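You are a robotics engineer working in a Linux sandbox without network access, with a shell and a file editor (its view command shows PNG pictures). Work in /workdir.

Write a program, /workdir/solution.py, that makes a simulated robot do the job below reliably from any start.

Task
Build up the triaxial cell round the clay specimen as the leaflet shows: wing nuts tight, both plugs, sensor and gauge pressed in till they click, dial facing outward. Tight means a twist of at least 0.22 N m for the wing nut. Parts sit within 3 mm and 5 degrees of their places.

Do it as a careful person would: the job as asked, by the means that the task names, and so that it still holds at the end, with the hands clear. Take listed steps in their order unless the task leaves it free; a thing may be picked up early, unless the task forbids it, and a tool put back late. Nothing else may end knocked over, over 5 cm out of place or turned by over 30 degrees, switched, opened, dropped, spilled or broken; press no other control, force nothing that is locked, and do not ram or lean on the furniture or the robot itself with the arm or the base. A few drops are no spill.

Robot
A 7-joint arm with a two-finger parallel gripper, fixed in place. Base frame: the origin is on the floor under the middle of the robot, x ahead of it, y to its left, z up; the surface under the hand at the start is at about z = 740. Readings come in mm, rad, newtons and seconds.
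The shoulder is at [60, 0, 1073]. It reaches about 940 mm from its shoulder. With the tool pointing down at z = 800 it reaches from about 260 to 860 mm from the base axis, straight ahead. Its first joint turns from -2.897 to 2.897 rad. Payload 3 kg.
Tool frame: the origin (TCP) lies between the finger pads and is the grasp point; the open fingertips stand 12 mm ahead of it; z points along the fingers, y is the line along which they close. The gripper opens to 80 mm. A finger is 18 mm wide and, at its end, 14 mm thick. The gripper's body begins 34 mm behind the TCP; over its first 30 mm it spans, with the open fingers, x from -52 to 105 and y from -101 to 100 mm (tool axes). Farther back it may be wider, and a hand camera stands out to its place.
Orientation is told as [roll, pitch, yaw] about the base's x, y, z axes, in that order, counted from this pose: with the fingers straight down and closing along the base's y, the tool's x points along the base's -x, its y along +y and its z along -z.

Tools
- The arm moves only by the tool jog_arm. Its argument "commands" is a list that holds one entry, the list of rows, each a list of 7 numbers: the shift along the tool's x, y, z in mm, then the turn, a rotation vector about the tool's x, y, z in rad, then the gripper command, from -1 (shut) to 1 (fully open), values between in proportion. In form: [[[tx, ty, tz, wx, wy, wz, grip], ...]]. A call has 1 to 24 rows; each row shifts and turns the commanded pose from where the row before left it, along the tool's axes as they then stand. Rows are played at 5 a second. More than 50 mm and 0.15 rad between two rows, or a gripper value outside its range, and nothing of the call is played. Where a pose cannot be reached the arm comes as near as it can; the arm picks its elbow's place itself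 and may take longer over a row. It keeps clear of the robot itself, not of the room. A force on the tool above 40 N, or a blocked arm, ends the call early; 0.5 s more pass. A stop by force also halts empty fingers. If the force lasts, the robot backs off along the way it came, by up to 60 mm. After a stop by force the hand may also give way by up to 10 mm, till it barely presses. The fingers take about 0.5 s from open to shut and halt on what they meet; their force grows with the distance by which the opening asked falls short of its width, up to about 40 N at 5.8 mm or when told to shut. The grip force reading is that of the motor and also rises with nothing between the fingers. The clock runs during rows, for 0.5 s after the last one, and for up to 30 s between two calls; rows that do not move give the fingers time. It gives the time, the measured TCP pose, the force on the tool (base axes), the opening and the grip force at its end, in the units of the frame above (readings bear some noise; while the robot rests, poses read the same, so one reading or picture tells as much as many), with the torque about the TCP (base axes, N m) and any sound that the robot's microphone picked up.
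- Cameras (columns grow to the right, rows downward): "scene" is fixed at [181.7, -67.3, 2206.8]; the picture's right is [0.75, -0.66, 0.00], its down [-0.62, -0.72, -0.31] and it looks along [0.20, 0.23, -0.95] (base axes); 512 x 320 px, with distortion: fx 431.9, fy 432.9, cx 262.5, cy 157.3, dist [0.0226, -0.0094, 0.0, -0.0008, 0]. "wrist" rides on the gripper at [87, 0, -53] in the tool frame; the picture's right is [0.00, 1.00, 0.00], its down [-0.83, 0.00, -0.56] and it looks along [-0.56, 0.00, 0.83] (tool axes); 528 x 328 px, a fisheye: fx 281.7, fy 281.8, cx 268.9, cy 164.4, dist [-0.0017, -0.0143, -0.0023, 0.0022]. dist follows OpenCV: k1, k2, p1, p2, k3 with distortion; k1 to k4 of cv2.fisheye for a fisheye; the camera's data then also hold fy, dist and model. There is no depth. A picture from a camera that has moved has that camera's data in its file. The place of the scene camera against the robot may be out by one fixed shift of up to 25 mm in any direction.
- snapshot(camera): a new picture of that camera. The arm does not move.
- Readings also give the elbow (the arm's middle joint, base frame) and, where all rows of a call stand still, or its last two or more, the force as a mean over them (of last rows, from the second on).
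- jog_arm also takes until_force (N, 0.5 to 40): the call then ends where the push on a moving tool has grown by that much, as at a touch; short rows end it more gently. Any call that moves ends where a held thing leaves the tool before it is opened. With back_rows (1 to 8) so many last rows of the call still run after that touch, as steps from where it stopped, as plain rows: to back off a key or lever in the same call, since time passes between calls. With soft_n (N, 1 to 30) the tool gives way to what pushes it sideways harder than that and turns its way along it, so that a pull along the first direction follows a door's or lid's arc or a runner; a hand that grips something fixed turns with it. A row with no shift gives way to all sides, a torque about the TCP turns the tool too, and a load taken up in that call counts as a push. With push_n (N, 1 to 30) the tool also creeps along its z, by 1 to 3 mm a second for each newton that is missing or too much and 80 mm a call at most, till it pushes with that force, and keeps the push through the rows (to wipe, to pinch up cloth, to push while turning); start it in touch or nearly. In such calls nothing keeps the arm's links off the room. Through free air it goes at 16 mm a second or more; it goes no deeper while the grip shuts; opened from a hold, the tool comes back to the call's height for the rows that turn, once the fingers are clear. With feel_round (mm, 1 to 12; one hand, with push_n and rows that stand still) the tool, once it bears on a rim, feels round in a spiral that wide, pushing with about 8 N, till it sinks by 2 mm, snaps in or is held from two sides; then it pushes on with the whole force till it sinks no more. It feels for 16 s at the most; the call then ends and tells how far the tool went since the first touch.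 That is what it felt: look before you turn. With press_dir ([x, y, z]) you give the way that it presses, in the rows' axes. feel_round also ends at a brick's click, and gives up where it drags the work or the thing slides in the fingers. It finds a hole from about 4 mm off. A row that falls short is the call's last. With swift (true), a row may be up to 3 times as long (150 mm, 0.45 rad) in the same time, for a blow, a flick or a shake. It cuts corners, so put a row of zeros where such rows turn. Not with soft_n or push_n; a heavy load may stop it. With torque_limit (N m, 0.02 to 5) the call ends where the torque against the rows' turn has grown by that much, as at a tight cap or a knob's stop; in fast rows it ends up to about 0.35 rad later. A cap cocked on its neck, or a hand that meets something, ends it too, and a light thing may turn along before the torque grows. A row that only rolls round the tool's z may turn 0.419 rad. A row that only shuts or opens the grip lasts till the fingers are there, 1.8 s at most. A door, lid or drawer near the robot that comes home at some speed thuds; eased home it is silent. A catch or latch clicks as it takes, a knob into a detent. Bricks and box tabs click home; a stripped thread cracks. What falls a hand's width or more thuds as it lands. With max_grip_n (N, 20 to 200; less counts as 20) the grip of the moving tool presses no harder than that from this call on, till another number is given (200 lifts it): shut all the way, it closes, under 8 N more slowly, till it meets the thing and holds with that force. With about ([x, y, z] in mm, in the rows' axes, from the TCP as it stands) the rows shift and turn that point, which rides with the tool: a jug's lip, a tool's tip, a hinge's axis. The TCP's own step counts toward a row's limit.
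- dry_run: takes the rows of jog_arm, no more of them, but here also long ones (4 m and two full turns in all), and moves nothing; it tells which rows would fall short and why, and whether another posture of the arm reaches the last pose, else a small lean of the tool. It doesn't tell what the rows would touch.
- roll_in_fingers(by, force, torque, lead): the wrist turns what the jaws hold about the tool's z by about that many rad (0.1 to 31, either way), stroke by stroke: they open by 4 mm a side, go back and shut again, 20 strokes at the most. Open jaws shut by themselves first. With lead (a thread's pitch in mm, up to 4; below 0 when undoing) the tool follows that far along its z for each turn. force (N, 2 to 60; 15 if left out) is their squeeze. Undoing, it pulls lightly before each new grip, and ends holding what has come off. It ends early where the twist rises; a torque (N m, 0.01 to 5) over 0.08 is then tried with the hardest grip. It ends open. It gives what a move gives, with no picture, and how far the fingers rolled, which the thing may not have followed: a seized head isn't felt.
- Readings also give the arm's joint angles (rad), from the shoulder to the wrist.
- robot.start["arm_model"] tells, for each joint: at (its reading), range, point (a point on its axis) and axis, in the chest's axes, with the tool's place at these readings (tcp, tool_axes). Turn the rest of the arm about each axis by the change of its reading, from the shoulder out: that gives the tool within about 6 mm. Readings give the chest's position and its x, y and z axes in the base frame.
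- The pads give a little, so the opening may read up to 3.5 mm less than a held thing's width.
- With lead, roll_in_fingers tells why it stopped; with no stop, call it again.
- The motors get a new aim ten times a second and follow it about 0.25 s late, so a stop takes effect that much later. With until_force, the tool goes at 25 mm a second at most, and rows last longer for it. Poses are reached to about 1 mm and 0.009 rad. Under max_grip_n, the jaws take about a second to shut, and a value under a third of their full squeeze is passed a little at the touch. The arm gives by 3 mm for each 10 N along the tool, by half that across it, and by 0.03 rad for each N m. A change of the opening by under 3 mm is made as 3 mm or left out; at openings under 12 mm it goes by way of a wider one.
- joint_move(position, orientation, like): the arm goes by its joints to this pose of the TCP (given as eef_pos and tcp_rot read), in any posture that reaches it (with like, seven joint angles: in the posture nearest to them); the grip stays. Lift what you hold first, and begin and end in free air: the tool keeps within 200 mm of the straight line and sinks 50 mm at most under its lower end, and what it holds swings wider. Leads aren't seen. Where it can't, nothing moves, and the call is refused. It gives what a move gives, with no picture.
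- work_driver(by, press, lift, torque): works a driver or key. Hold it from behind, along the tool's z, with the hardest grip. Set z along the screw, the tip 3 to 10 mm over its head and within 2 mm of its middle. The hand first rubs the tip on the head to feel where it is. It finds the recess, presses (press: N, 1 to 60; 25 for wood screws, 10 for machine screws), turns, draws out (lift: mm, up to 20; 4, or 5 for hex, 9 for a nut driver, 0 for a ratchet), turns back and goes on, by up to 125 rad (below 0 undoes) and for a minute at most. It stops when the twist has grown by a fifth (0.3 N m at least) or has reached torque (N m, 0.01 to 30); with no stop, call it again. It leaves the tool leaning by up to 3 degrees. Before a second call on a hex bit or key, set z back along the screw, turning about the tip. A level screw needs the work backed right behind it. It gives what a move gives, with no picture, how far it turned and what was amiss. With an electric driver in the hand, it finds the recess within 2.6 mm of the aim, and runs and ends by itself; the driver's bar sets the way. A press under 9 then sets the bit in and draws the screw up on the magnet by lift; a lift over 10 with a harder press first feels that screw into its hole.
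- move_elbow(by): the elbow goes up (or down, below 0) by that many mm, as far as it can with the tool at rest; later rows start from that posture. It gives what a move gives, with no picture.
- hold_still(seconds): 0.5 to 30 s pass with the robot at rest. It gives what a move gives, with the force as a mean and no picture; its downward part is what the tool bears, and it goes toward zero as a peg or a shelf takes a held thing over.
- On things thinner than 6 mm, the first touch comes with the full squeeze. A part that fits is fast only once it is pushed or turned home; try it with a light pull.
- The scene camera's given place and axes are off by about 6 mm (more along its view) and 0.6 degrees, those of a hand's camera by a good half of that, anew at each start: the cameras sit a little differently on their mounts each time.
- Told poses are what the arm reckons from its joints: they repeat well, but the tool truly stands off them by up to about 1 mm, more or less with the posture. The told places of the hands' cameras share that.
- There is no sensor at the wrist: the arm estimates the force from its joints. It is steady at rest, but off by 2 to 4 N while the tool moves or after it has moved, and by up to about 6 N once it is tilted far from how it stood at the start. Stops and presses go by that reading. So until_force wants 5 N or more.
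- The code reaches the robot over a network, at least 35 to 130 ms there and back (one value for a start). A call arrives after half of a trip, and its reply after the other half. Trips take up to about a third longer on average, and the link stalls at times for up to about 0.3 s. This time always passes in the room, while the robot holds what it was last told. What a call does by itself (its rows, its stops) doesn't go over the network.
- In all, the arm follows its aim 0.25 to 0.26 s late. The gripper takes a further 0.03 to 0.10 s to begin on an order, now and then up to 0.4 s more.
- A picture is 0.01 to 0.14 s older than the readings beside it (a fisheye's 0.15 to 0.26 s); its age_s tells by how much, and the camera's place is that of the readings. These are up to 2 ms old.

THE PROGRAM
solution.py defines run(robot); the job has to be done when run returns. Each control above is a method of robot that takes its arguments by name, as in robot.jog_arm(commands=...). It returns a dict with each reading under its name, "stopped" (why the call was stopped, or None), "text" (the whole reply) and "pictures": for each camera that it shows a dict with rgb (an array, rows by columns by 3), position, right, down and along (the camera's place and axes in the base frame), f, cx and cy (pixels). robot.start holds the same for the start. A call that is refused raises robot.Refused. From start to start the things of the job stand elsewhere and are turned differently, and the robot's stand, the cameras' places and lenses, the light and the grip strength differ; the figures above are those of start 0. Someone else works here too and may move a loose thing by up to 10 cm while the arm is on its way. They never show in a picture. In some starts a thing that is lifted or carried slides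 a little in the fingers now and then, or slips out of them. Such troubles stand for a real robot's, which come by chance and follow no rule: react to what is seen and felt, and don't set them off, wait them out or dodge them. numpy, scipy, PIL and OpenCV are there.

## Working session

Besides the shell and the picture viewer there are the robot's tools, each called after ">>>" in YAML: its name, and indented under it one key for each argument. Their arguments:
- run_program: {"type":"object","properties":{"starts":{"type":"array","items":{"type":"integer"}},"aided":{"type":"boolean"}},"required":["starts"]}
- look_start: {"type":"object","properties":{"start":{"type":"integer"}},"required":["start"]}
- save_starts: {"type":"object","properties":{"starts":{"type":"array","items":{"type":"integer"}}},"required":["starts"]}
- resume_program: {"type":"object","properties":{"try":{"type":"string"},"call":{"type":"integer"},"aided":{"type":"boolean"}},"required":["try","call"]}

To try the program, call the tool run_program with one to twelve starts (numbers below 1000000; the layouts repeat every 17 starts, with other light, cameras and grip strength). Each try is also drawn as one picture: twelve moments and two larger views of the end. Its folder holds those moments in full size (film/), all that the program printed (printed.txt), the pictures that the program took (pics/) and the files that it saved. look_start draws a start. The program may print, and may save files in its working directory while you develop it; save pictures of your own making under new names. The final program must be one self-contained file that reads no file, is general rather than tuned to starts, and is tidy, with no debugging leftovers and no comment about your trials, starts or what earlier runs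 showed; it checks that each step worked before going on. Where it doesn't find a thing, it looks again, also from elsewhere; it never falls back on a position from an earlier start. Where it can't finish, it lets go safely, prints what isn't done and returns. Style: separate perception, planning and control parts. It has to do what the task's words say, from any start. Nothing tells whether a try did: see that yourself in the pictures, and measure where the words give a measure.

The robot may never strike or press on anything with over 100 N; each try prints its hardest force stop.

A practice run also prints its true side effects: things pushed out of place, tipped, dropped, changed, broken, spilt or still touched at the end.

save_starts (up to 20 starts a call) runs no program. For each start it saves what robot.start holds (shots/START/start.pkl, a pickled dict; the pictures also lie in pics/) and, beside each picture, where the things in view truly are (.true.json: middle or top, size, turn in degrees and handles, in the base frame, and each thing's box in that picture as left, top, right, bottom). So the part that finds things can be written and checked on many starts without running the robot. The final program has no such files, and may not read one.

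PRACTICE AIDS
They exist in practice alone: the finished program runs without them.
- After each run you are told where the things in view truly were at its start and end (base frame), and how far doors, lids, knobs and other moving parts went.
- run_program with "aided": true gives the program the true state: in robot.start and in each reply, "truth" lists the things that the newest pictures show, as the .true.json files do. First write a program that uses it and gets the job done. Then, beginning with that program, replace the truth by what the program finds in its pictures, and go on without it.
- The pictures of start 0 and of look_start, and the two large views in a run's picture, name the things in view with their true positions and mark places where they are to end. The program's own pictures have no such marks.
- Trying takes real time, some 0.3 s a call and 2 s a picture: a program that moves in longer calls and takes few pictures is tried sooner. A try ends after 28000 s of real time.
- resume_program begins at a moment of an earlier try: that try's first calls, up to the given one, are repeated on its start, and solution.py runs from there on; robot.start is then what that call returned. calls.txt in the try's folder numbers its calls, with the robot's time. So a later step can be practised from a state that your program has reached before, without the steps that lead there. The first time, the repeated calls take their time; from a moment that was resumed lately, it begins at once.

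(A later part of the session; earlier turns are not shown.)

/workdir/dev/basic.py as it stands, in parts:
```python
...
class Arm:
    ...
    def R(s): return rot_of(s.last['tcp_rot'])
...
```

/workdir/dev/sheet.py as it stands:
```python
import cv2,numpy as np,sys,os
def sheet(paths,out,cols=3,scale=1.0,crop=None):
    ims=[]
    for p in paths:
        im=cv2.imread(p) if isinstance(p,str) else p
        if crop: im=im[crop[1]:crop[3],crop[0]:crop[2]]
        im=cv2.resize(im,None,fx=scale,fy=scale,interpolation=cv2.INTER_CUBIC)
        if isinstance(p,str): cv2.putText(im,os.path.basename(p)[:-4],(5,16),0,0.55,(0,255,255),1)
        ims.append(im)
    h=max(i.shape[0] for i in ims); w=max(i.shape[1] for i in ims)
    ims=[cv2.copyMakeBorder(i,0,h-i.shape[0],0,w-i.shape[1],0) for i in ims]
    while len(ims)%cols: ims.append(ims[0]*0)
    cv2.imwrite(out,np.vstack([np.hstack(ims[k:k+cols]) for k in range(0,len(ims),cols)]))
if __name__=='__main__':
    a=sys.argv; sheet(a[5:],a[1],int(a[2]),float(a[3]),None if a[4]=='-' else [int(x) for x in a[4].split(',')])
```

```bash
cd /workdir && mkdir -p src && cat > src/s10_geometry.py <<'E'
# ============================================================================
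# Geometry: frames and simple solids (mm, rad)
# ============================================================================

X_AXIS, Y_AXIS, UP = np.eye(3)


def unit(v):
    v = np.asarray(v, float)
    return v / (np.linalg.norm(v, axis=-1, keepdims=True) + 1e-12)


def wrap(angle, period=2 * math.pi):
    return (angle + period / 2) % period - period / 2


def frame(place=(0, 0, 0), axes=None):
    T = np.eye(4)
    T[:3, 3] = place
    if axes is not None:
        T[:3, :3] = axes
    return T


def shift(x=0.0, y=0.0, z=0.0):
    return frame((x, y, z))


def turn(vector):
    return frame(axes=cv2.Rodrigues(np.asarray(vector, float))[0])


def turn_x(angle):
    return turn((angle, 0, 0))


def turn_y(angle):
    return turn((0, angle, 0))


def turn_z(angle):
    return turn((0, 0, angle))


def inverse(T):
    return frame(-T[:3, :3].T @ T[:3, 3], T[:3, :3].T)


def apply(T, points):
    return np.asarray(points, float) @ T[:3, :3].T + T[:3, 3]


def turn_vector(R):
    return Rotation.from_matrix(R[:3, :3]).as_rotvec()


def angle_between(a, b):
    return math.acos(float(np.clip(unit(a) @ unit(b), -1, 1)))


def heading(vector):
    return math.atan2(vector[1], vector[0])


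def nudged(T, twist):
    """T shifted by twist[:3] and turned about its own origin by twist[3:], in base axes."""
    return frame(T[:3, 3] + twist[:3], turn(twist[3:])[:3, :3] @ T[:3, :3])


def raised(T, height):
    return shift(z=height) @ T


def between(A, B, share):
    """The pose that lies this share of the straight way from A to B."""
    rotation = turn_vector(A[:3, :3].T @ B[:3, :3])
    return frame(A[:3, 3] + share * (B[:3, 3] - A[:3, 3]), A[:3, :3] @ turn(share * rotation)[:3, :3])


def gap(A, B):
    """Distance and angle between two poses."""
    return (float(np.linalg.norm(A[:3, 3] - B[:3, 3])),
            float(np.linalg.norm(turn_vector(A[:3, :3].T @ B[:3, :3]))))


def circle(count):
    angles = (np.arange(count) + 0.5) * 2 * math.pi / count
    return np.c_[np.cos(angles), np.sin(angles), np.zeros(count)]


def midpoints(a, b, spacing):
    count = max(1, round(np.linalg.norm(np.subtract(b, a)) / spacing))
    return np.add(a, np.outer((np.arange(count) + 0.5) / count, np.subtract(b, a)))


def slab_span(offset, slope, low, high):
    """Range of t in which low <= offset + t * slope <= high."""
    slope = np.where(np.abs(slope) < 1e-9, 1e-9, slope)
    first, second = (low - offset) / slope, (high - offset) / slope
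    return np.minimum(first, second), np.maximum(first, second)


def round_span(origins, rays, radius):
    """Range of t in which |origin + t * ray| <= radius."""
    a = (rays * rays).sum(-1) + 1e-12
    b = (origins * rays).sum(-1)
    disc = b * b - a * ((origins * origins).sum(-1) - radius ** 2)
    root = np.sqrt(np.maximum(disc, 0))
    return np.where(disc > 0, (-b - root) / a, np.inf), (-b + root) / a


class Rod:
    """A solid cylinder along the z of its frame."""

    def __init__(self, radius, low, high, at=None, paint=None):
        self.radius, self.low, self.high, self.paint = radius, low, high, paint
        self.at = np.eye(4) if at is None else at
        self.into = inverse(self.at)

    def distance(self, points):
        p = apply(self.into, points)
        side = np.hypot(p[..., 0], p[..., 1]) - self.radius
        ends = np.maximum(self.low - p[..., 2], p[..., 2] - self.high)
        return np.hypot(np.maximum(side, 0), np.maximum(ends, 0)) + np.minimum(np.maximum(side, ends), 0)

    def span(self, origins, rays, inset):
        o, d = apply(self.into, origins), rays @ self.at[:3, :3]
        near, far = round_span(o[..., :2], d[..., :2], self.radius - inset)
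        enter, leave = slab_span(o[..., 2], d[..., 2], self.low + inset, self.high - inset)
        return np.maximum(near, enter), np.minimum(far, leave)

    def skin(self, spacing):
        levels = np.linspace(self.low, self.high, 2 + int((self.high - self.low) / spacing))
        rings = [(self.radius, z) for z in levels]
        rings += [(r, self.high) for r in np.arange(self.radius - spacing, 0, -spacing)]
        return apply(self.at, np.vstack([r * circle(6 + int(6.3 * r / spacing)) + z * UP for r, z in rings]))


class Prism:
    """A convex polygon (counter-clockwise) drawn out along the z of its frame."""

    def __init__(self, corners, low, high, at=None, paint=None):
        self.corners = np.c_[np.asarray(corners, float), np.zeros(len(corners))]
        self.low, self.high, self.paint = low, high, paint
        self.at = np.eye(4) if at is None else at
        self.into = inverse(self.at)
        self.sides = unit(np.cross(np.roll(self.corners, -1, 0) - self.corners, UP))
        self.normals = np.vstack([self.sides, UP, -UP])
        self.offsets = np.r_[(self.sides * self.corners).sum(1), high, -low]

    def distance(self, points):
        return (apply(self.into, points) @ self.normals.T - self.offsets).max(-1)

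    def span(self, origins, rays, inset):
        room = self.offsets - inset - apply(self.into, origins) @ self.normals.T
        slope = rays @ self.at[:3, :3] @ self.normals.T
        t = room / np.where(np.abs(slope) < 1e-9, 1e-9, slope)
        return np.where(slope < -1e-9, t, -np.inf).max(-1), np.where(slope >= -1e-9, t, np.inf).min(-1)

    def skin(self, spacing):
        rim = np.vstack([self.corners] + [midpoints(a, b, spacing) for a, b
                                          in zip(self.corners, np.roll(self.corners, -1, 0))])
        levels = np.linspace(self.low, self.high, 2 + int((self.high - self.low) / spacing))
        low, high = self.corners.min(0), self.corners.max(0)
        grid = np.mgrid[low[0]:high[0]:spacing, low[1]:high[1]:spacing, 0:1].reshape(3, -1).T
        lid = grid[(grid @ self.sides.T <= self.offsets[:-2]).all(1)] + self.high * UP
        return apply(self.at, np.vstack([lid] + [rim + z * UP for z in levels]))

    def creases(self, spacing):
        rows = []
        for k, (a, b) in enumerate(zip(self.corners, np.roll(self.corners, -1, 0))):
            for z, cap in ((self.low, -UP), (self.high, UP)):
                rows += [(p + z * UP, unit(b - a), self.sides[k], cap, RIDGE) for p in midpoints(a, b, spacing)]
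            kind = RIDGE if self.sides[k] @ self.sides[k - 1] < 0.7 else SMOOTH
            rows += [(p, UP, self.sides[k], self.sides[k - 1], kind)
                     for p in midpoints(a + self.low * UP, a + self.high * UP, spacing)]
        return rows

    def solids(self):
        return [self]

    def horizon(self, eye, spacing):
        return []


def block(x, y, z, at=None, paint=None):
    """A box from three (low, high) pairs."""
    return Prism([(x[0], y[0]), (x[1], y[0]), (x[1], y[1]), (x[0], y[1])], z[0], z[1], at, paint)


RIDGE, GROOVE, SMOOTH = range(3)


class Turned:
    """A body of revolution from its (radius, z) profile, with the material on the left."""

    def __init__(self, profile, at=None, paint=None, solid=True):
        self.profile, self.paint, self.solid = np.asarray(profile, float), paint, solid
        self.at = np.eye(4) if at is None else at
        steps = unit(np.diff(self.profile, axis=0))
        self.normals = np.c_[steps[:, 1], -steps[:, 0]]

    def creases(self, spacing):
        rows = []
        for (radius, z), before, after in zip(self.profile[1:-1], self.normals[:-1], self.normals[1:]):
            kind = RIDGE if before[0] * after[1] - before[1] * after[0] >= 0 else GROOVE
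            for out in circle(max(12, round(2 * math.pi * radius / spacing))):
                rows.append((radius * out + z * UP, np.cross(UP, out), before[0] * out + before[1] * UP,
                             after[0] * out + after[1] * UP, kind))
        return rows

    def barrels(self):
        return [(a[0], a[1], b[1]) for a, b in zip(self.profile, self.profile[1:]) if a[0] == b[0] and b[1] > a[1]]

    def solids(self):
        return [Rod(r, low, high, self.at, self.paint) for r, low, high in self.barrels()] if self.solid else []

    def horizon(self, eye, spacing):
        """The lines along which the sight grazes the barrels: (points, direction) in this body's frame."""
        lines, away = [], max(math.hypot(eye[0], eye[1]), 1e-6)
        for radius, low, high in self.barrels():
            if away > radius and high - low > 2.5:
                for side in (-1, 1):
                    angle = heading(eye) + side * math.acos(radius / away)
                    foot = radius * np.array([math.cos(angle), math.sin(angle), 0])
                    points = midpoints(foot + low * UP, foot + high * UP, spacing)
                    lines.append((points, np.tile(UP, (len(points), 1))))
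        return lines


class Ball:
    """A sphere round the origin of its frame."""

    def __init__(self, radius, paint=None):
        self.radius, self.paint, self.at = radius, paint, np.eye(4)

    def distance(self, points):
        return np.linalg.norm(points, axis=-1) - self.radius

    def span(self, origins, rays, inset):
        return round_span(origins, rays, self.radius - inset)

    def skin(self, spacing):
        return np.vstack([self.radius * (math.cos(a) * circle(10) + math.sin(a) * UP) for a in np.linspace(-1.2, 1.5, 6)])

    def creases(self, spacing):
        return []

    def solids(self):
        return [self]

    def horizon(self, eye, spacing):
        sight, share = unit(eye), min(0.99, self.radius / np.linalg.norm(eye))
        side = unit(np.cross(sight, (0.6, 0.8, 0.01)))
        out = circle(28) @ np.array([side, np.cross(sight, side), sight])
        return [(self.radius * (share * sight + math.sqrt(1 - share ** 2) * out), np.cross(sight, out))]


def mark(radius, z, at=None):
    """A circle on a face that looks along z: a hole's rim or a painted ring."""
    return Turned([(radius + 1, z), (radius, z), (0, z)], at, solid=False)


class Shape:
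    """A rigid thing made of pieces. It tells which edges show from a place and how far points are from it."""

    def __init__(self, pieces, spacing=2.0, hull=None):
        self.pieces, self.spacing = pieces, spacing
        self.solids = [solid for piece in pieces for solid in piece.solids()]
        self.hull = hull or self.solids
        rows = [(apply(piece.at, p), *(np.array([t, a, b]) @ piece.at[:3, :3].T), kind)
                for piece in pieces for p, t, a, b, kind in piece.creases(spacing)]
        self.creases = [np.array(column) for column in zip(*rows)]
        self.skin = np.vstack([solid.skin(max(3.0, 1.5 * spacing)) for solid in self.hull])
        self.middle = (self.skin.min(0) + self.skin.max(0)) / 2
        self.size = float(np.linalg.norm(self.skin - self.middle, axis=1).max())

    def distance(self, points):
        return np.min([solid.distance(points) for solid in self.hull], axis=0)

    def hides(self, points, eye, inset=0.35):
        hidden = np.zeros(len(points), bool)
        for solid in self.solids:
            enter, leave = solid.span(points, eye - points, inset)
            hidden |= (enter < leave) & (leave > 0) & (enter < 1)
        return hidden

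    def outline(self, eye):
        """Points on the edges that show from the eye, and the edges' directions, in the shape's frame."""
        points, tangents = [], []
        if self.creases:
            p, t, first, second, kind = self.creases
            facing = (((eye - p) * first).sum(1) > 0).astype(int) + (((eye - p) * second).sum(1) > 0)
            shows = np.choose(kind, [facing > 0, facing == 2, facing == 1])
            points.append(p[shows])
            tangents.append(t[shows])
        for piece in self.pieces:
            for p, t in piece.horizon(apply(inverse(piece.at), eye), self.spacing):
                points.append(apply(piece.at, p))
                tangents.append(t @ piece.at[:3, :3].T)
        points, tangents = np.vstack(points), np.vstack(tangents)
        shows = ~self.hides(points, eye)
        return points[shows], tangents[shows]
E
cat > src/s00_header.py <<'E'
"""Builds up a triaxial cell round a clay specimen, as its leaflet shows."""

import itertools
import math

import cv2
import numpy as np
from scipy.spatial.transform import Rotation


E
cat > dev/cam.py <<'E'
exec(open('/workdir/src/s00_header.py').read()); exec(open('/workdir/src/s10_geometry.py').read())
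import pickle
np.set_printoptions(precision=3,suppress=True,linewidth=160)
DOWN=np.diag([-1.,1,-1])
def tool_of(l): return frame(l['eef_pos'],Rotation.from_euler('xyz',l['tcp_rot']).as_matrix()@DOWN)
class Pic:
    def __init__(s,d,l,fix):
        s.rgb=d['rgb'].astype(np.float32); s.d=d; s.l=l; s.fix=fix; s.tool=tool_of(l)
        U,_,V=np.linalg.svd(np.c_[d['right'],d['down'],d['along']]); s.told=frame(d['position'],U@V)
        s.smooth=cv2.GaussianBlur(s.rgb,(0,0),0.6); s.own=np.eye(4)
    @property
    def cam(s): return s.own@s.told@s.fix[0]
    def project(s,X):
        p=apply(inverse(s.cam),X); r=np.hypot(p[...,0],p[...,1])+1e-9; th=np.arctan2(r,p[...,2]); t2=th*th; k=s.d['dist']
        td=th*(1+t2*(k[0]+t2*(k[1]+t2*(k[2]+t2*k[3]))))/r
        return np.stack([s.d['f']*td*p[...,0]+s.d['cx'],s.d['fy']*td*p[...,1]+s.d['cy']],-1)
    def ray(s,uv):
        uv=np.asarray(uv,float); x=(uv[...,0]-s.d['cx'])/s.d['f']; y=(uv[...,1]-s.d['cy'])/s.d['fy']; td=np.hypot(x,y)+1e-12; th=td.copy(); k=s.d['dist']
        for _ in range(8): t2=th*th; th=td/(1+t2*(k[0]+t2*(k[1]+t2*(k[2]+t2*k[3]))))
        return np.stack([x/td*np.sin(th),y/td*np.sin(th),np.cos(th)],-1)@s.cam[:3,:3].T
    def onplane(s,uv,z):
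        d=s.ray(uv); c=s.cam[:3,3]; return c+d*((z-c[2])/d[...,2])[...,None]
    def match(s,shape,T,reach,fingers=True):
        p,t=shape.outline(apply(inverse(T),s.cam[:3,3])); X=apply(T,p); t=t@T[:3,:3].T
        uv=s.project(X); ok=(uv[:,0]>8)&(uv[:,0]<520)&(uv[:,1]>8)&(uv[:,1]<320)
        if fingers: ok&=~((uv[:,1]>232)&(abs(uv[:,0]-268)>90))
        X,t,uv,p=X[ok],t[ok],uv[ok],p[ok]
        if not len(X): return None
        J=np.stack([(s.project(X+0.05*e)-uv)/0.05 for e in np.eye(3)],-1)
        tt=unit(np.einsum('nij,nj->ni',J,t)); n=np.c_[-tt[:,1],tt[:,0]]; g=np.einsum('ni,nij->nj',n,J)
        o=np.arange(-reach-1,reach+1.01,0.5)
        prof=0
        for a in (-1,0,1):
            q=(uv[:,None]+n[:,None]*o[None,:,None]+a*tt[:,None]).astype(np.float32)
            prof=prof+cv2.remap(s.smooth,q[...,0],q[...,1],cv2.INTER_CUBIC)/3
        gr=np.linalg.norm(prof[:,2:]-prof[:,:-2],axis=2)/1.732; o=o[1:-1]
        pk=(gr[:,1:-1]>=gr[:,2:])&(gr[:,1:-1]>=gr[:,:-2])
        sc=np.sqrt(gr[:,1:-1])*pk*np.exp(-0.5*(o[1:-1]/(0.7*reach))**2); k=sc.argmax(1)+1; i=np.arange(len(k))
        a,b,c=gr[i,k-1],gr[i,k],gr[i,k+1]; r=o[k]+0.25*np.clip((a-c)/(a-2*b+c-1e-9),-1,1)
        w=(sc.max(1)>0)*b**2/(b**2+25)
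        return dict(X=X,g=g,r=r,w=w,uv=uv,n=n,p=p)
    def draw(s,items,scale=3,crop=None):
        im=cv2.resize(np.clip(s.rgb[:,:,::-1]*1.3,0,255).astype(np.uint8),None,fx=scale,fy=scale,interpolation=cv2.INTER_CUBIC); U=[]
        for shape,T in items:
            p,t=shape.outline(apply(inverse(T),s.cam[:3,3])); uv=(s.project(apply(T,p))+0.5)*scale-0.5; U.append(uv)
            for u,v in uv:
                if 0<=u<im.shape[1]-1 and 0<=v<im.shape[0]-1: im[int(round(v)),int(round(u))]=(0,255,0)
        if crop:
            U=np.vstack(U); c=((U.min(0)+U.max(0))/2).astype(int); im=cv2.getRectSubPix(im,crop,(float(c[0]),float(c[1])))
        return im
def load(run):
    fix=[np.eye(4)]
    return {n:Pic(d,l,fix) for n,l,d in pickle.load(open(f'/workdir/runs/{run}/shots.pkl','rb'))},fix
E
python3 - <<'E'
exec(open('/workdir/dev/cam.py').read())
import sys; sys.path.insert(0,'dev')
from sheet import sheet
for run in ('007_start0','007_start17','007_start34'):
    P,fix=load(run)
    M=np.array([np.r_[(inverse(p.tool)@p.told)[:3,3],turn_vector(inverse(p.tool)@p.told)*1000] for p in P.values()]); print(M.mean(0),M.std(0))
P,fix=load('007_start0')
sheet([P[k].rgb[:,100:430,::-1].astype(np.uint8) for k in ('base2','base5','base3','base4')],'dev/a.png',2,2.4)
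E
```

```text
[  86.415   -0.087  -53.693 -467.442 -467.901 1518.023] [0.657 0.563 0.3   1.212 1.461 0.696]
[  86.55     0.112  -53.617 -468.217 -467.94  1520.848] [0.371 0.451 0.217 1.263 1.214 0.781]
[  86.819   -0.072  -53.739 -467.675 -468.09  1519.948] [0.423 0.544 0.16  1.505 1.783 0.818]
```

View /workdir/dev/a.png

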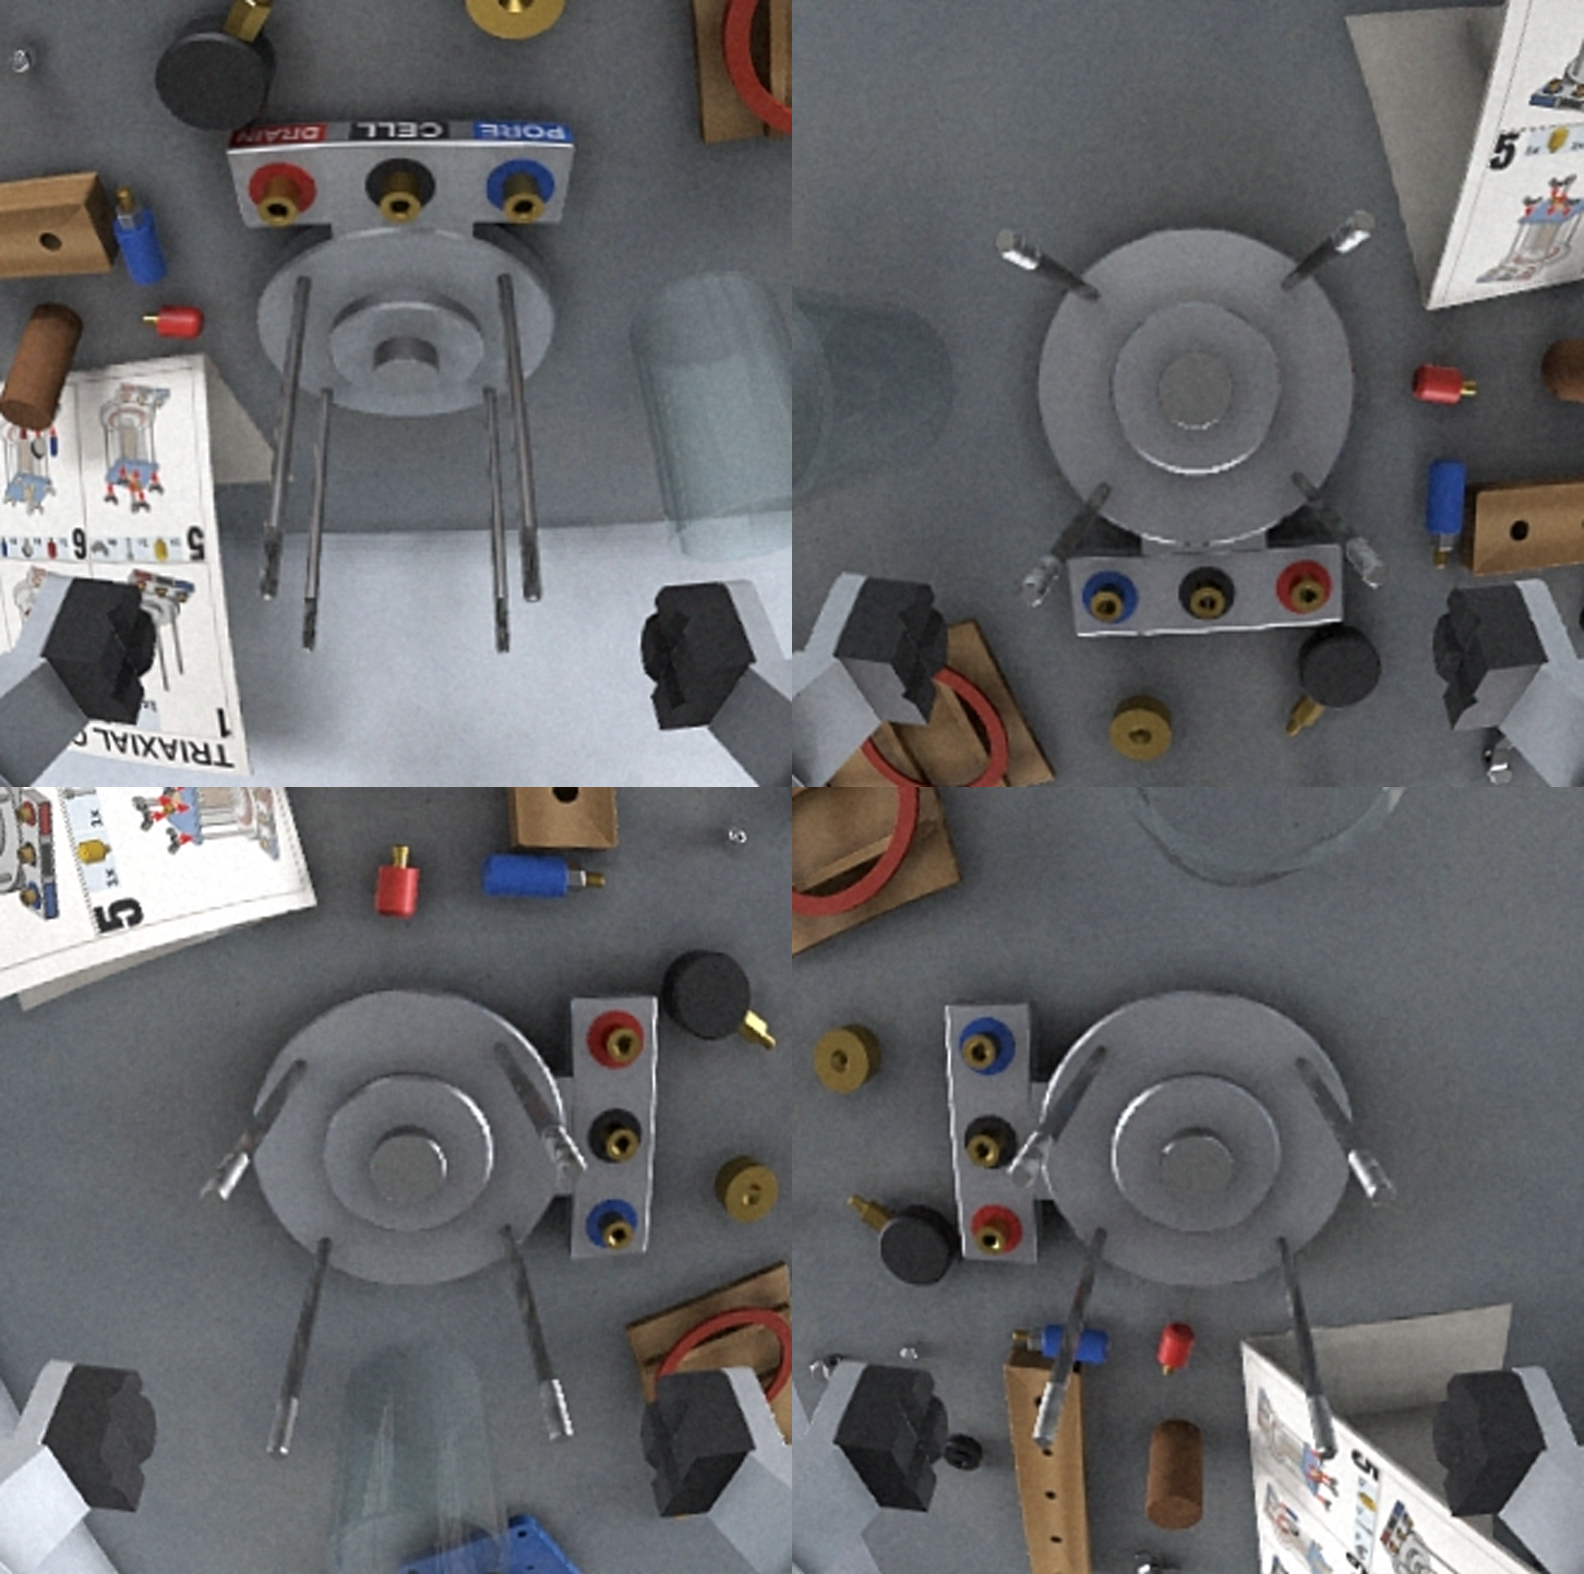

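```bash
cd /workdir && python3 - <<'E'
exec(open('/workdir/dev/cam.py').read())
for run in ('007_start0','007_start17'):
    P,fix=load(run)
    Ms=[inverse(p.tool)@p.told for p in P.values()]
    M0=frame(np.mean([m[:3,3] for m in Ms],0),Rotation.from_matrix([m[:3,:3] for m in Ms]).mean().as_matrix())
    for n,p in list(P.items())[:12]+list(P.items())[-4:]:
        C=p.tool@M0; print(n,p.told[:3,3]-C[:3,3],turn_vector(p.told@inverse(C))*1000,p.l['tcp_rot'],p.l['eef_pos'],p.l['width'])
P,fix=load('007_start0')
names=['base2','base5','base3','base4']
def px(x,y):
    k=int(x//792)+2*int(y//787); return P[names[k]],np.array([(x%792+.5)/2.4-.5+100,(y%787+.5)/2.4-.5])
Tb=frame((544.3,426.4,740))@turn_z(math.radians(-48))
def tri(*pts):
    A=0;b=0
    for q in pts:
        p,uv=px(*q); d=p.ray(uv); M=np.eye(3)-np.outer(d,d); A=A+M; b=b+M@p.cam[:3,3]
    return apply(inverse(Tb),np.linalg.solve(A,b))
print('red port',tri((279,209),(1306,594),(623,1044),(991,1238)))
print('blk port',tri((400,206),(1208,602),(620,1142),(983,1151)))
print('blue port',tri((523,206),(1107,606),(617,1234),(979,1051)))
print('red ring',tri((282,190),(1303,586),(614,1039),(996,1229)))
print('ped',tri((405,378),(1195,391),(408,1165),(1196,1167)))
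print('boss',tri((406,350),(1196,387),(408,1152),(1196,1153)))
print('plate',tri((406,322),(1196,386),(408,1137),(1196,1137)))
print('rod tip',tri((268,597),(1372,578),(576,1162),(1044,1440)))
print('rod foot',tri((303,279),(1300,480),(500,1046),(1100,1235)))
print('blk corner',tri((228,148),(1343,632),(657,997),(962,1260)),tri((243,226),(1340,547),(572,999),(1036,1262)))
E
```

```text
base1 [ 0.877  0.132 -0.02 ] [-1.353 -0.983  0.786] [0.002, -0.002, 0.719] [457.6, 350.7, 1044.5] 79.9
base2 [0.934 0.307 0.094] [ 0.361 -0.424  0.776] [-0.004, -0.394, 0.716] [379.9, 282.8, 991.2] 79.9
base3 [0.854 0.385 0.084] [-1.666 -0.739 -0.517] [-0.007, 0.199, 2.218] [579.2, 381.1, 1044.5] 79.9
base4 [ 0.894  0.409 -0.017] [-1.695 -0.488  0.563] [-0.001, 0.199, -0.782] [503.7, 466.6, 1044.1] 79.9
base5 [0.994 0.323 0.341] [ 0.156 -1.363 -0.376] [0.002, 0.546, -2.461] [520.6, 407.2, 1038.9] 79.9
base6 [ 0.911  0.329 -0.064] [-1.181 -1.246  0.101] [0.004, 0.201, -2.461] [592.1, 464.5, 1053.4] 79.9
base7 [0.579 0.162 0.202] [-1.164 -1.488 -0.303] [-0.002, 0.307, 1.52] [542.9, 397.1, 1039.1] 79.9
base8 [ 0.487  0.624 -0.033] [-0.697 -1.226 -0.854] [0.0, 0.3, -0.079] [515.9, 428.0, 1039.3] 79.9
base9 [ 1.054  0.287 -0.089] [-0.442 -0.984 -0.174] [0.002, 0.398, 3.021] [549.3, 425.1, 1041.0] 79.9
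head1 [0.806 0.159 0.28 ] [-0.88   0.105  0.101] [-0.002, -0.002, 1.327] [229.6, 696.2, 841.8] 79.9
head2 [ 0.711  0.649 -0.121] [-0.897 -1.741 -0.222] [-0.004, 0.543, -1.855] [220.8, 668.0, 834.4] 79.9
head3 [ 0.959  0.304 -0.252] [-0.59   0.102  0.348] [0.0, 0.1, 2.833] [232.3, 704.6, 843.3] 79.9
grip0 [0.716 0.485 0.148] [-1.317 -1.536  0.606] [0.002, 0.1, -0.485] [369.5, 603.6, 1013.2] 59.8
grip1 [0.716 0.485 0.248] [-1.317 -1.536  0.606] [0.002, 0.1, -0.485] [369.5, 603.6, 1013.1] 40.1
grip2 [0.716 0.485 0.148] [-1.317 -1.536  0.606] [0.002, 0.1, -0.485] [369.5, 603.6, 1013.2] 20.1
grip3 [0.716 0.485 0.248] [-1.317 -1.536  0.606] [0.002, 0.1, -0.485] [369.5, 603.6, 1013.1] 0.0
base1 [0.04  0.336 0.152] [ 1.905  0.813 -0.861] [-0.004, 0.005, 0.726] [457.3, 350.5, 1044.8] 79.9
base2 [ 0.249  0.195 -0.084] [ 0.819 -0.47   0.64 ] [0.0, -0.393, 0.715] [379.9, 282.5, 991.6] 79.9
base3 [-0.018  0.491 -0.216] [1.569 1.023 0.626] [-0.005, 0.201, 2.217] [578.9, 381.1, 1044.4] 79.9
base4 [0.027 0.529 0.083] [2.458 0.279 0.664] [-0.002, 0.201, -0.78] [503.6, 466.5, 1044.2] 79.9
base5 [ 0.007  0.863 -0.048] [0.428 0.565 0.193] [0.0, 0.55, -2.463] [520.3, 407.3, 1039.0] 79.9
base6 [-0.257  0.487 -0.043] [ 2.58  -0.328 -0.269] [0.0, 0.2, -2.464] [591.8, 464.7, 1053.7] 79.9
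base7 [-0.155  0.276  0.068] [0.311 0.952 0.395] [-0.004, 0.302, 1.518] [542.8, 396.9, 1039.2] 79.9
base8 [-0.018  0.414  0.501] [ 2.187  1.282 -0.547] [0.005, 0.3, -0.071] [515.0, 427.8, 1038.8] 79.9
base9 [0.036 1.031 0.112] [1.685 0.204 1.266] [0.005, 0.4, 3.026] [549.5, 425.4, 1041.1] 79.9
head1 [-0.113  0.304  0.01 ] [ 1.986 -0.907  0.228] [0.0, 0.002, 1.334] [229.6, 697.1, 842.0] 79.9
head2 [0.047 0.913 0.06 ] [1.223 0.778 0.089] [0.002, 0.552, -1.852] [221.3, 667.2, 833.7] 79.9
head3 [-0.092  0.811  0.291] [ 1.9   -0.195 -0.248] [-0.002, 0.099, 2.831] [232.3, 705.6, 842.9] 79.9
grip0 [ 0.067  0.626 -0.066] [ 0.732  0.275 -0.812] [0.005, 0.096, -0.487] [369.7, 603.7, 1013.4] 59.8
grip1 [ 0.167  0.626 -0.066] [ 0.708  0.275 -0.773] [0.005, 0.096, -0.487] [369.6, 603.7, 1013.4] 40.1
grip2 [ 0.067  0.626 -0.066] [ 0.732  0.275 -0.812] [0.005, 0.096, -0.487] [369.7, 603.7, 1013.4] 20.1
grip3 [ 0.167  0.626 -0.066] [ 0.708  0.275 -0.773] [0.005, 0.096, -0.487] [369.6, 603.7, 1013.4] 0.0
red port [  56.938 -116.756   32.743]
blk port [   1.827 -116.85    33.346]
blue port [ -54.664 -117.002   33.408]
red ring [  57.337 -116.649   19.222]
ped [ 1.218  1.142 45.192]
boss [ 1.14   1.573 24.71 ]
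plate [1.049 1.632 1.994]
rod tip [ 55.339 -53.847 191.518]
rod foot [ 56.607 -53.107  18.7  ]
blk corner [  80.01  -143.442   20.245] [ 80.08  -93.841  17.96 ]
```

```bash
cd /workdir && cat > dev/dims.py <<'E'
exec(open('/workdir/dev/cam.py').read())
from scipy.spatial import cKDTree
import sys; sys.path.insert(0,'/workdir/dev')
from sheet import sheet
def peg(r,lo,hi,at=None,ch=0,paint=None):
    return Turned([(0,lo),(r,lo),(r,hi),(0,hi)] ,at,paint)
class Obj:
    def __init__(s,build,dims,T,views,dof=(0,1,5),free=None):
        s.build,s.dims,s.T,s.views,s.dof=build,dims,T,views,list(dof); s.free=list(dims) if free is None else free
def solve(objs,fixes,reaches,own=0.0,cal=True,verbose=True):
    """objs: each has views (list of Pic) ; T may be list per run. dims shared through dict identity"""
    for reach in reaches:
        idx={}
        def col(k): return idx.setdefault(k,len(idx))
        blocks=[]; cache={}
        for oi,o in enumerate(objs):
            if id(o.dims) not in cache: cache[id(o.dims)]=(o.build(**o.dims),{k:o.build(**{**o.dims,k:o.dims[k]+0.01}) for k in o.free})
            sh,pert=cache[id(o.dims)]
            for p in o.views:
                m=p.match(sh,o.T,reach)
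                if m is None: continue
                g,X=m['g'],m['X']; J=[];C=[]
                Jo=np.c_[g,np.cross(X-o.T[:3,3],g)]
                for d in o.dof: J.append(Jo[:,d]); C.append(col(('o',oi,d)))
                cam=p.cam; Xc=apply(inverse(cam),X); gc=g@cam[:3,:3]; Jc=-np.c_[gc,np.cross(Xc,gc)]
                if cal:
                    for d in range(6): J.append(Jc[:,d]); C.append(col(('f',id(p.fix),d)))
                if own:
                    Jw=-np.c_[g,np.cross(X-cam[:3,3],g)]
                    for d in range(6): J.append(Jw[:,d]); C.append(col(('v',id(p),d)))
                eye=apply(inverse(o.T),cam[:3,3])
                for k,s2 in pert.items():
                    q,_=s2.outline(eye); dd,ii=cKDTree(q).query(m['p']); dp=(q[ii]-m['p'])/0.01*(dd<0.04)[:,None]
                    J.append(((dp@o.T[:3,:3].T)*g).sum(1)); C.append(col(('d',id(o.dims),k)))
                blocks.append((np.array(J).T,np.array(C),m['r'],m['w'],p))
        n=len(idx); x=np.zeros(n); pics={id(p):p for o in objs for p in o.views}
        for it in range(4):
            H=np.eye(n)*1e-3; b=np.zeros(n); R=[]
            for J,C,r,w,p in blocks:
                e=r-J@x[C]; ww=w/(1+(e/max(0.3,reach/5))**2)**2/0.3**2*0.25; H[np.ix_(C,C)]+=J.T@(J*ww[:,None]); b[C]+=J.T@(ww*r); R.append(e[w>0.5])
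            for k,i in idx.items():
                if k[0]=='v':
                    p=pics[k[1]]; cur=getattr(p,'ov',np.zeros(6))[k[2]]; s_=own*(1 if k[2]<3 else 0.0025); H[i,i]+=1/s_**2; b[i]-=cur/s_**2
                if k[0]=='d': H[i,i]+=0.3
            x=np.linalg.solve(H,b)
        for oi,o in enumerate(objs):
            t=np.zeros(6)
            for d in o.dof: t[d]=x[idx[('o',oi,d)]] if ('o',oi,d) in idx else 0
            o.T=nudged(o.T,t)
        done=set()
        for o in objs:
            if id(o.dims) in done: continue
            done.add(id(o.dims))
            for k in o.free: o.dims[k]+=x[idx[('d',id(o.dims),k)]]
        for f in fixes:
            if ('f',id(f),0) in idx:
                t=np.array([x[idx[('f',id(f),d)]] for d in range(6)]); f[0]=f[0]@frame(t[:3],turn(t[3:])[:3,:3])
        if own:
            for p in pics.values():
                if ('v',id(p),0) not in idx: continue
                t=np.array([x[idx[('v',id(p),d)]] for d in range(6)]); c=p.cam; p.own=nudged(c,t)@inverse(c)@p.own; p.ov=getattr(p,'ov',np.zeros(6))+t
        if verbose: print('reach',reach,'median |e|',round(float(np.median(abs(np.concatenate(R)))),3))
def rounded(h,r,n=5):
    return [(sx*(h-r)+r*math.cos(a),sy*(h-r)+r*math.sin(a)) for k,(sx,sy) in enumerate(((1,1),(-1,1),(-1,-1),(1,-1))) for a in k*math.pi/2+np.linspace(0,math.pi/2,n)]
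def base(R,h,Rb,hb,Rp,hp,rod,rr,top,bx,by0,by1,bh,px,py,pr,ph,hole,ring):
    pcs=[Turned([(0,0),(R,0),(R,h),(Rb,h),(Rb,hb),(Rp,hb),(Rp,hp),(0,hp)]),block((-bx,bx),(by0,by1),(0,bh))]
    pcs+=[Turned([(rr,h),(rr,top),(0,top)],shift(a*rod,b*rod)) for a in (-1,1) for b in (-1,1)]
    for a in (-1,0,1):
        at=shift(a*px,py); pcs+=[Turned([(pr,bh),(pr,ph),(0,ph)],at),mark(hole,ph,at),mark(ring,bh,at)]
    return Shape(pcs,3)
def head(h,cr,t,rod,hole,vent,vr,br,top,bore):
    pcs=[Prism(rounded(h,cr),0,t),Turned([(br+1,t),(br,t),(br,top),(0,top)]),mark(bore,top),mark(vr,t,shift(0,-vent))]
    pcs+=[mark(hole,t,shift(a*rod,b*rod)) for a in (-1,1) for b in (-1,1)]
    return Shape(pcs,2.5)
def ring(R,r,lo,hi): return Shape([Turned([(r,hi),(r,lo),(R,lo),(R,hi),(r,hi),(r,lo)][1:],solid=False)],4)
def cyl(R,lo,hi): return Shape([peg(R,lo,hi)],2)
def T_(x,y,yaw,z=740): return frame((x,y,z))@turn_z(math.radians(yaw))
def show(d): return {k:round(float(v),2) for k,v in d.items()}
E
cat > dev/d1.py <<'E'
exec(open('/workdir/dev/dims.py').read())
runs=[load(r) for r in ('007_start0','007_start17','007_start34')]
if len(sys.argv)>1:
    for P,fix in runs:
        M0=frame((86.6,0,-53.7),turn((-0.4678,-0.4678,1.5195))[:3,:3])
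        for p in P.values(): p.told=p.tool@M0
B=dict(R=88,h=18,Rb=45,hb=26,Rp=19,hp=45,rod=55,rr=4,top=193,bx=80,by0=-140,by1=-96,bh=20,px=56,py=-118,pr=8.5,ph=33,hole=4,ring=15)
Hd=dict(h=66,cr=8,t=12,rod=55,hole=5,vent=35,vr=3,br=14,top=46,bore=6)
Rg=dict(R=57,r=47,lo=17,hi=22); D=dict(R=19,lo=17,hi=24)
objs=[]
for k,(P,fix) in enumerate(runs):
    V=lambda *pre:[p for n,p in P.items() if n.startswith(pre)]
    objs+=[Obj(base,B,T_(544.3,426.4,-48),V('base','wall','block'),free=[]),Obj(ring,Rg,T_(258,420,0),V('tray','base'),dof=(0,1),free=[]),
           Obj(cyl,D,T_(128,454,0),V('tray'),dof=(0,1),free=[]),Obj(cyl,D,T_(163,516,0),V('tray'),dof=(0,1),free=[])]
    if k!=1: objs+=[Obj(head,Hd,T_(232,705,-21),V('head','wall'),free=[])]
fixes=[f for P,f in runs]
solve(objs,fixes,(8,5,3))
for o in objs: o.free=[k for k in o.dims if k not in('R','lo') or o.dims is B and 0]
solve(objs,fixes,(3,3,2,1.5))
solve(objs,fixes,(1.5,1.5,1.5),own=0.4)
for d in (B,Hd,Rg,D): print(show(d))
for o in objs: print(o.build.__name__,o.T[:3,3],round(math.degrees(heading(o.T[:3,0])),2))
for P,f in runs:
    print('fix',f[0][:3,3],turn_vector(f[0])*1000); O=np.array([p.ov for p in P.values() if hasattr(p,'ov')]); print(' own',O.std(0)*[1,1,1,1e3,1e3,1e3])
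if len(sys.argv)==1:
    pickle.dump([(f[0],{n:p.own for n,p in P.items()}) for P,f in runs],open('/workdir/dev/cal007.pkl','wb'))
    P=runs[0][0]
    sheet([P['base2'].draw([(base(**B),objs[0].T)],3,(700,700)),P['base4'].draw([(base(**B),objs[0].T)],3,(700,700)),P['head1'].draw([(head(**Hd),objs[4].T)],3,(700,700)),P['head5'].draw([(head(**Hd),objs[4].T)],3,(700,700))],'/workdir/dev/a.png',2)
E
time python3 dev/d1.py; python3 dev/d1.py tool | grep -v "^[a-z]* \[.*\] -\?[0-9.]*$" | tail -14
```

```text
Traceback (most recent call last):
  File "/workdir/dev/d1.py", line 17, in <module>
    solve(objs,fixes,(8,5,3))
    ~~~~~^^^^^^^^^^^^^^^^^^^^
  File "<string>", line 17, in solve
  File "<string>", line 75, in ring
  File "<string>", line 274, in __init__
ValueError: need at least one array to concatenate

real	0m1.341s
user	0m0.888s
sys	0m0.606s
Traceback (most recent call last):
  File "/workdir/dev/d1.py", line 17, in <module>
    solve(objs,fixes,(8,5,3))
    ~~~~~^^^^^^^^^^^^^^^^^^^^
  File "<string>", line 17, in solve
  File "<string>", line 75, in ring
  File "<string>", line 274, in __init__
ValueError: need at least one array to concatenate
```

View /workdir/dev/a.png

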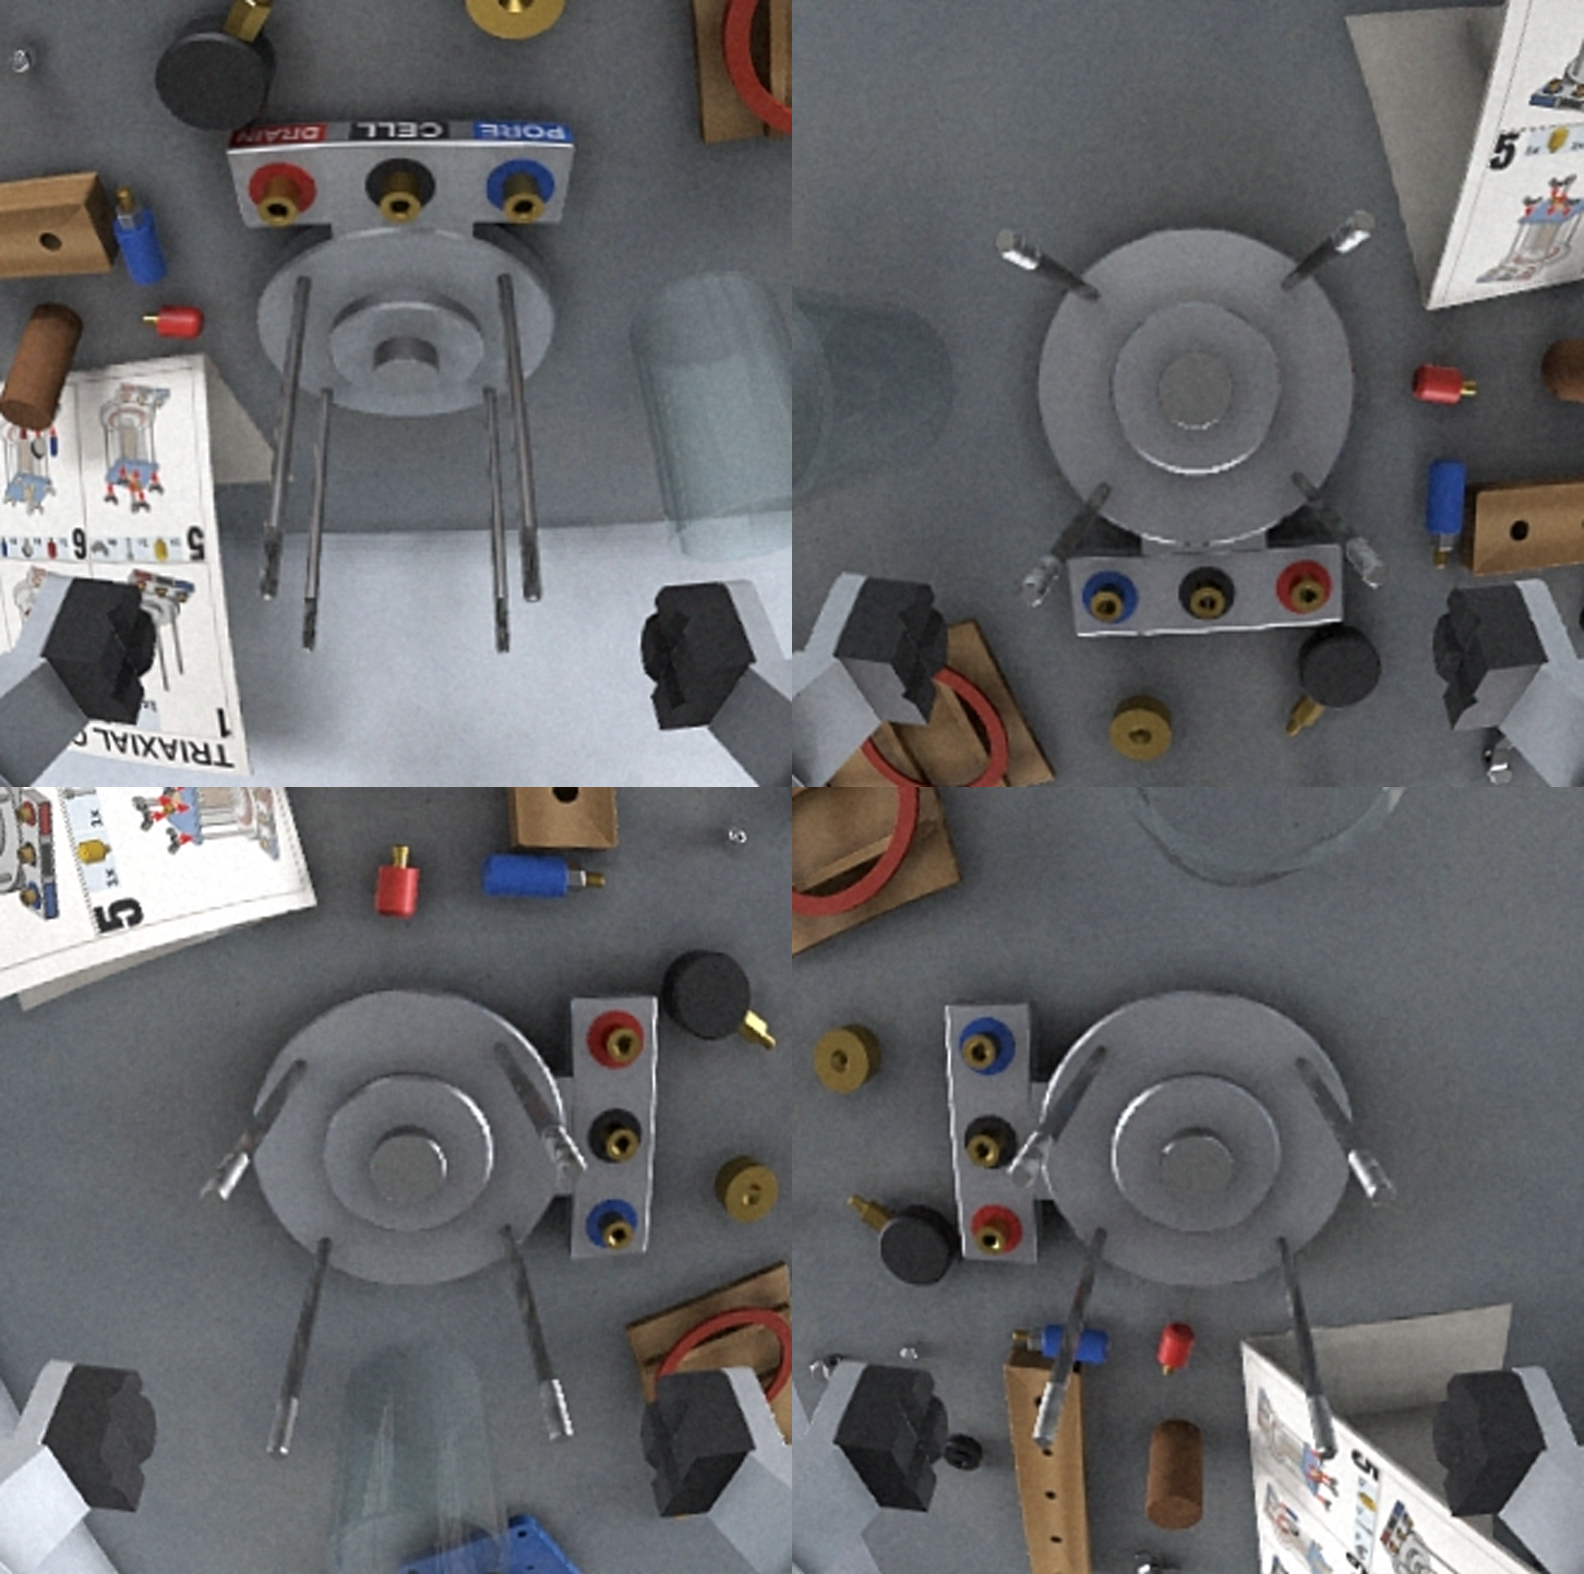

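```bash
cd /workdir && python3 - <<'E'
s=open('dev/dims.py').read()
s=s.replace("Shape([Turned([(r,hi),(r,lo),(R,lo),(R,hi),(r,hi),(r,lo)][1:],solid=False)],4)","Shape([Turned([(r,lo),(R,lo),(R,hi),(r,hi),(r,lo),(R,lo)],solid=False)],4,hull=[Rod(R,lo,hi)])")
open('dev/dims.py','w').write(s)
E
time python3 dev/d1.py; python3 dev/d1.py tool | grep -v "^[a-z]* \[.*\] -\?[0-9.]*$" | tail -11
```

```text
reach 8 median |e| 1.471
reach 5 median |e| 1.065
reach 3 median |e| 0.892
reach 3 median |e| 0.754
reach 3 median |e| 0.602
reach 2 median |e| 0.48
reach 1.5 median |e| 0.416
reach 1.5 median |e| 0.347
reach 1.5 median |e| 0.324
reach 1.5 median |e| 0.311
{'R': 88.0, 'h': 19.43, 'Rb': 44.07, 'hb': 30.12, 'Rp': 18.3, 'hp': 48.0, 'rod': 53.02, 'rr': 3.86, 'top': 192.3, 'bx': 77.25, 'by0': -140.12, 'by1': -93.07, 'bh': 22.24, 'px': 55.05, 'py': -115.99, 'pr': 8.93, 'ph': 37.34, 'hole': 3.82, 'ring': 15.84}
{'h': 65.95, 'cr': 11.63, 't': 16.32, 'rod': 53.41, 'hole': 4.28, 'vent': 37.11, 'vr': 2.55, 'br': 15.68, 'top': 44.87, 'bore': 5.98}
{'R': 57.0, 'r': 46.17, 'lo': 17.0, 'hi': 21.91}
{'R': 19.0, 'lo': 17.0, 'hi': 23.18}
base [545.33  426.127 740.   ] -47.56
ring [259.129 419.984 740.   ] 0.0
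cyl [128.031 453.441 740.   ] 0.0
cyl [163.966 516.066 740.   ] 0.0
head [232.389 706.213 740.   ] -20.92
base [544.348 426.305 740.   ] -47.66
ring [257.862 420.602 740.   ] 0.0
cyl [126.723 454.213 740.   ] 0.0
cyl [162.763 516.916 740.   ] 0.0
base [544.025 425.402 740.   ] -47.57
ring [258.138 419.362 740.   ] 0.0
cyl [127.135 452.837 740.   ] 0.0
cyl [162.972 515.292 740.   ] 0.0
head [231.699 705.015 740.   ] -20.9
fix [1.254 0.641 4.321] [-2.316  0.317 -4.639]
 own [0.177 0.155 0.21  0.489 0.299 0.35 ]
fix [-3.2   -0.989  4.428] [  4.471   1.002 -10.016]
 own [0.174 0.166 0.205 0.358 0.556 0.35 ]
fix [ 0.954 -2.236  5.812] [-11.068   3.878  -4.693]
 own [0.254 0.237 0.204 0.405 0.388 0.355]
reach 1.5 median |e| 0.318
{'R': 88.0, 'h': 19.18, 'Rb': 43.96, 'hb': 29.8, 'Rp': 18.21, 'hp': 47.75, 'rod': 53.02, 'rr': 3.85, 'top': 191.99, 'bx': 77.24, 'by0': -140.18, 'by1': -93.03, 'bh': 22.09, 'px': 55.05, 'py': -116.04, 'pr': 8.92, 'ph': 37.22, 'hole': 3.87, 'ring': 15.84}
{'h': 64.79, 'cr': 7.47, 't': 14.66, 'rod': 54.11, 'hole': 4.42, 'vent': 35.63, 'vr': 2.99, 'br': 15.77, 'top': 45.57, 'bore': 6.02}
{'R': 57.0, 'r': 46.11, 'lo': 17.0, 'hi': 21.77}
{'R': 19.0, 'lo': 17.0, 'hi': 23.15}
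fix [1.176 0.777 4.58 ] [-2.043  0.793 -6.044]
 own [0.132 0.146 0.153 0.49  0.377 0.379]
fix [-3.339 -1.087  4.568] [ 4.538  1.348 -8.486]
 own [0.172 0.133 0.212 0.439 0.477 0.437]
fix [ 1.098 -2.044  5.958] [-10.218   3.347  -4.59 ]
 own [0.186 0.152 0.127 0.362 0.417 0.32 ]
real	0m34.669s
user	0m35.204s
sys	0m0.612s
```

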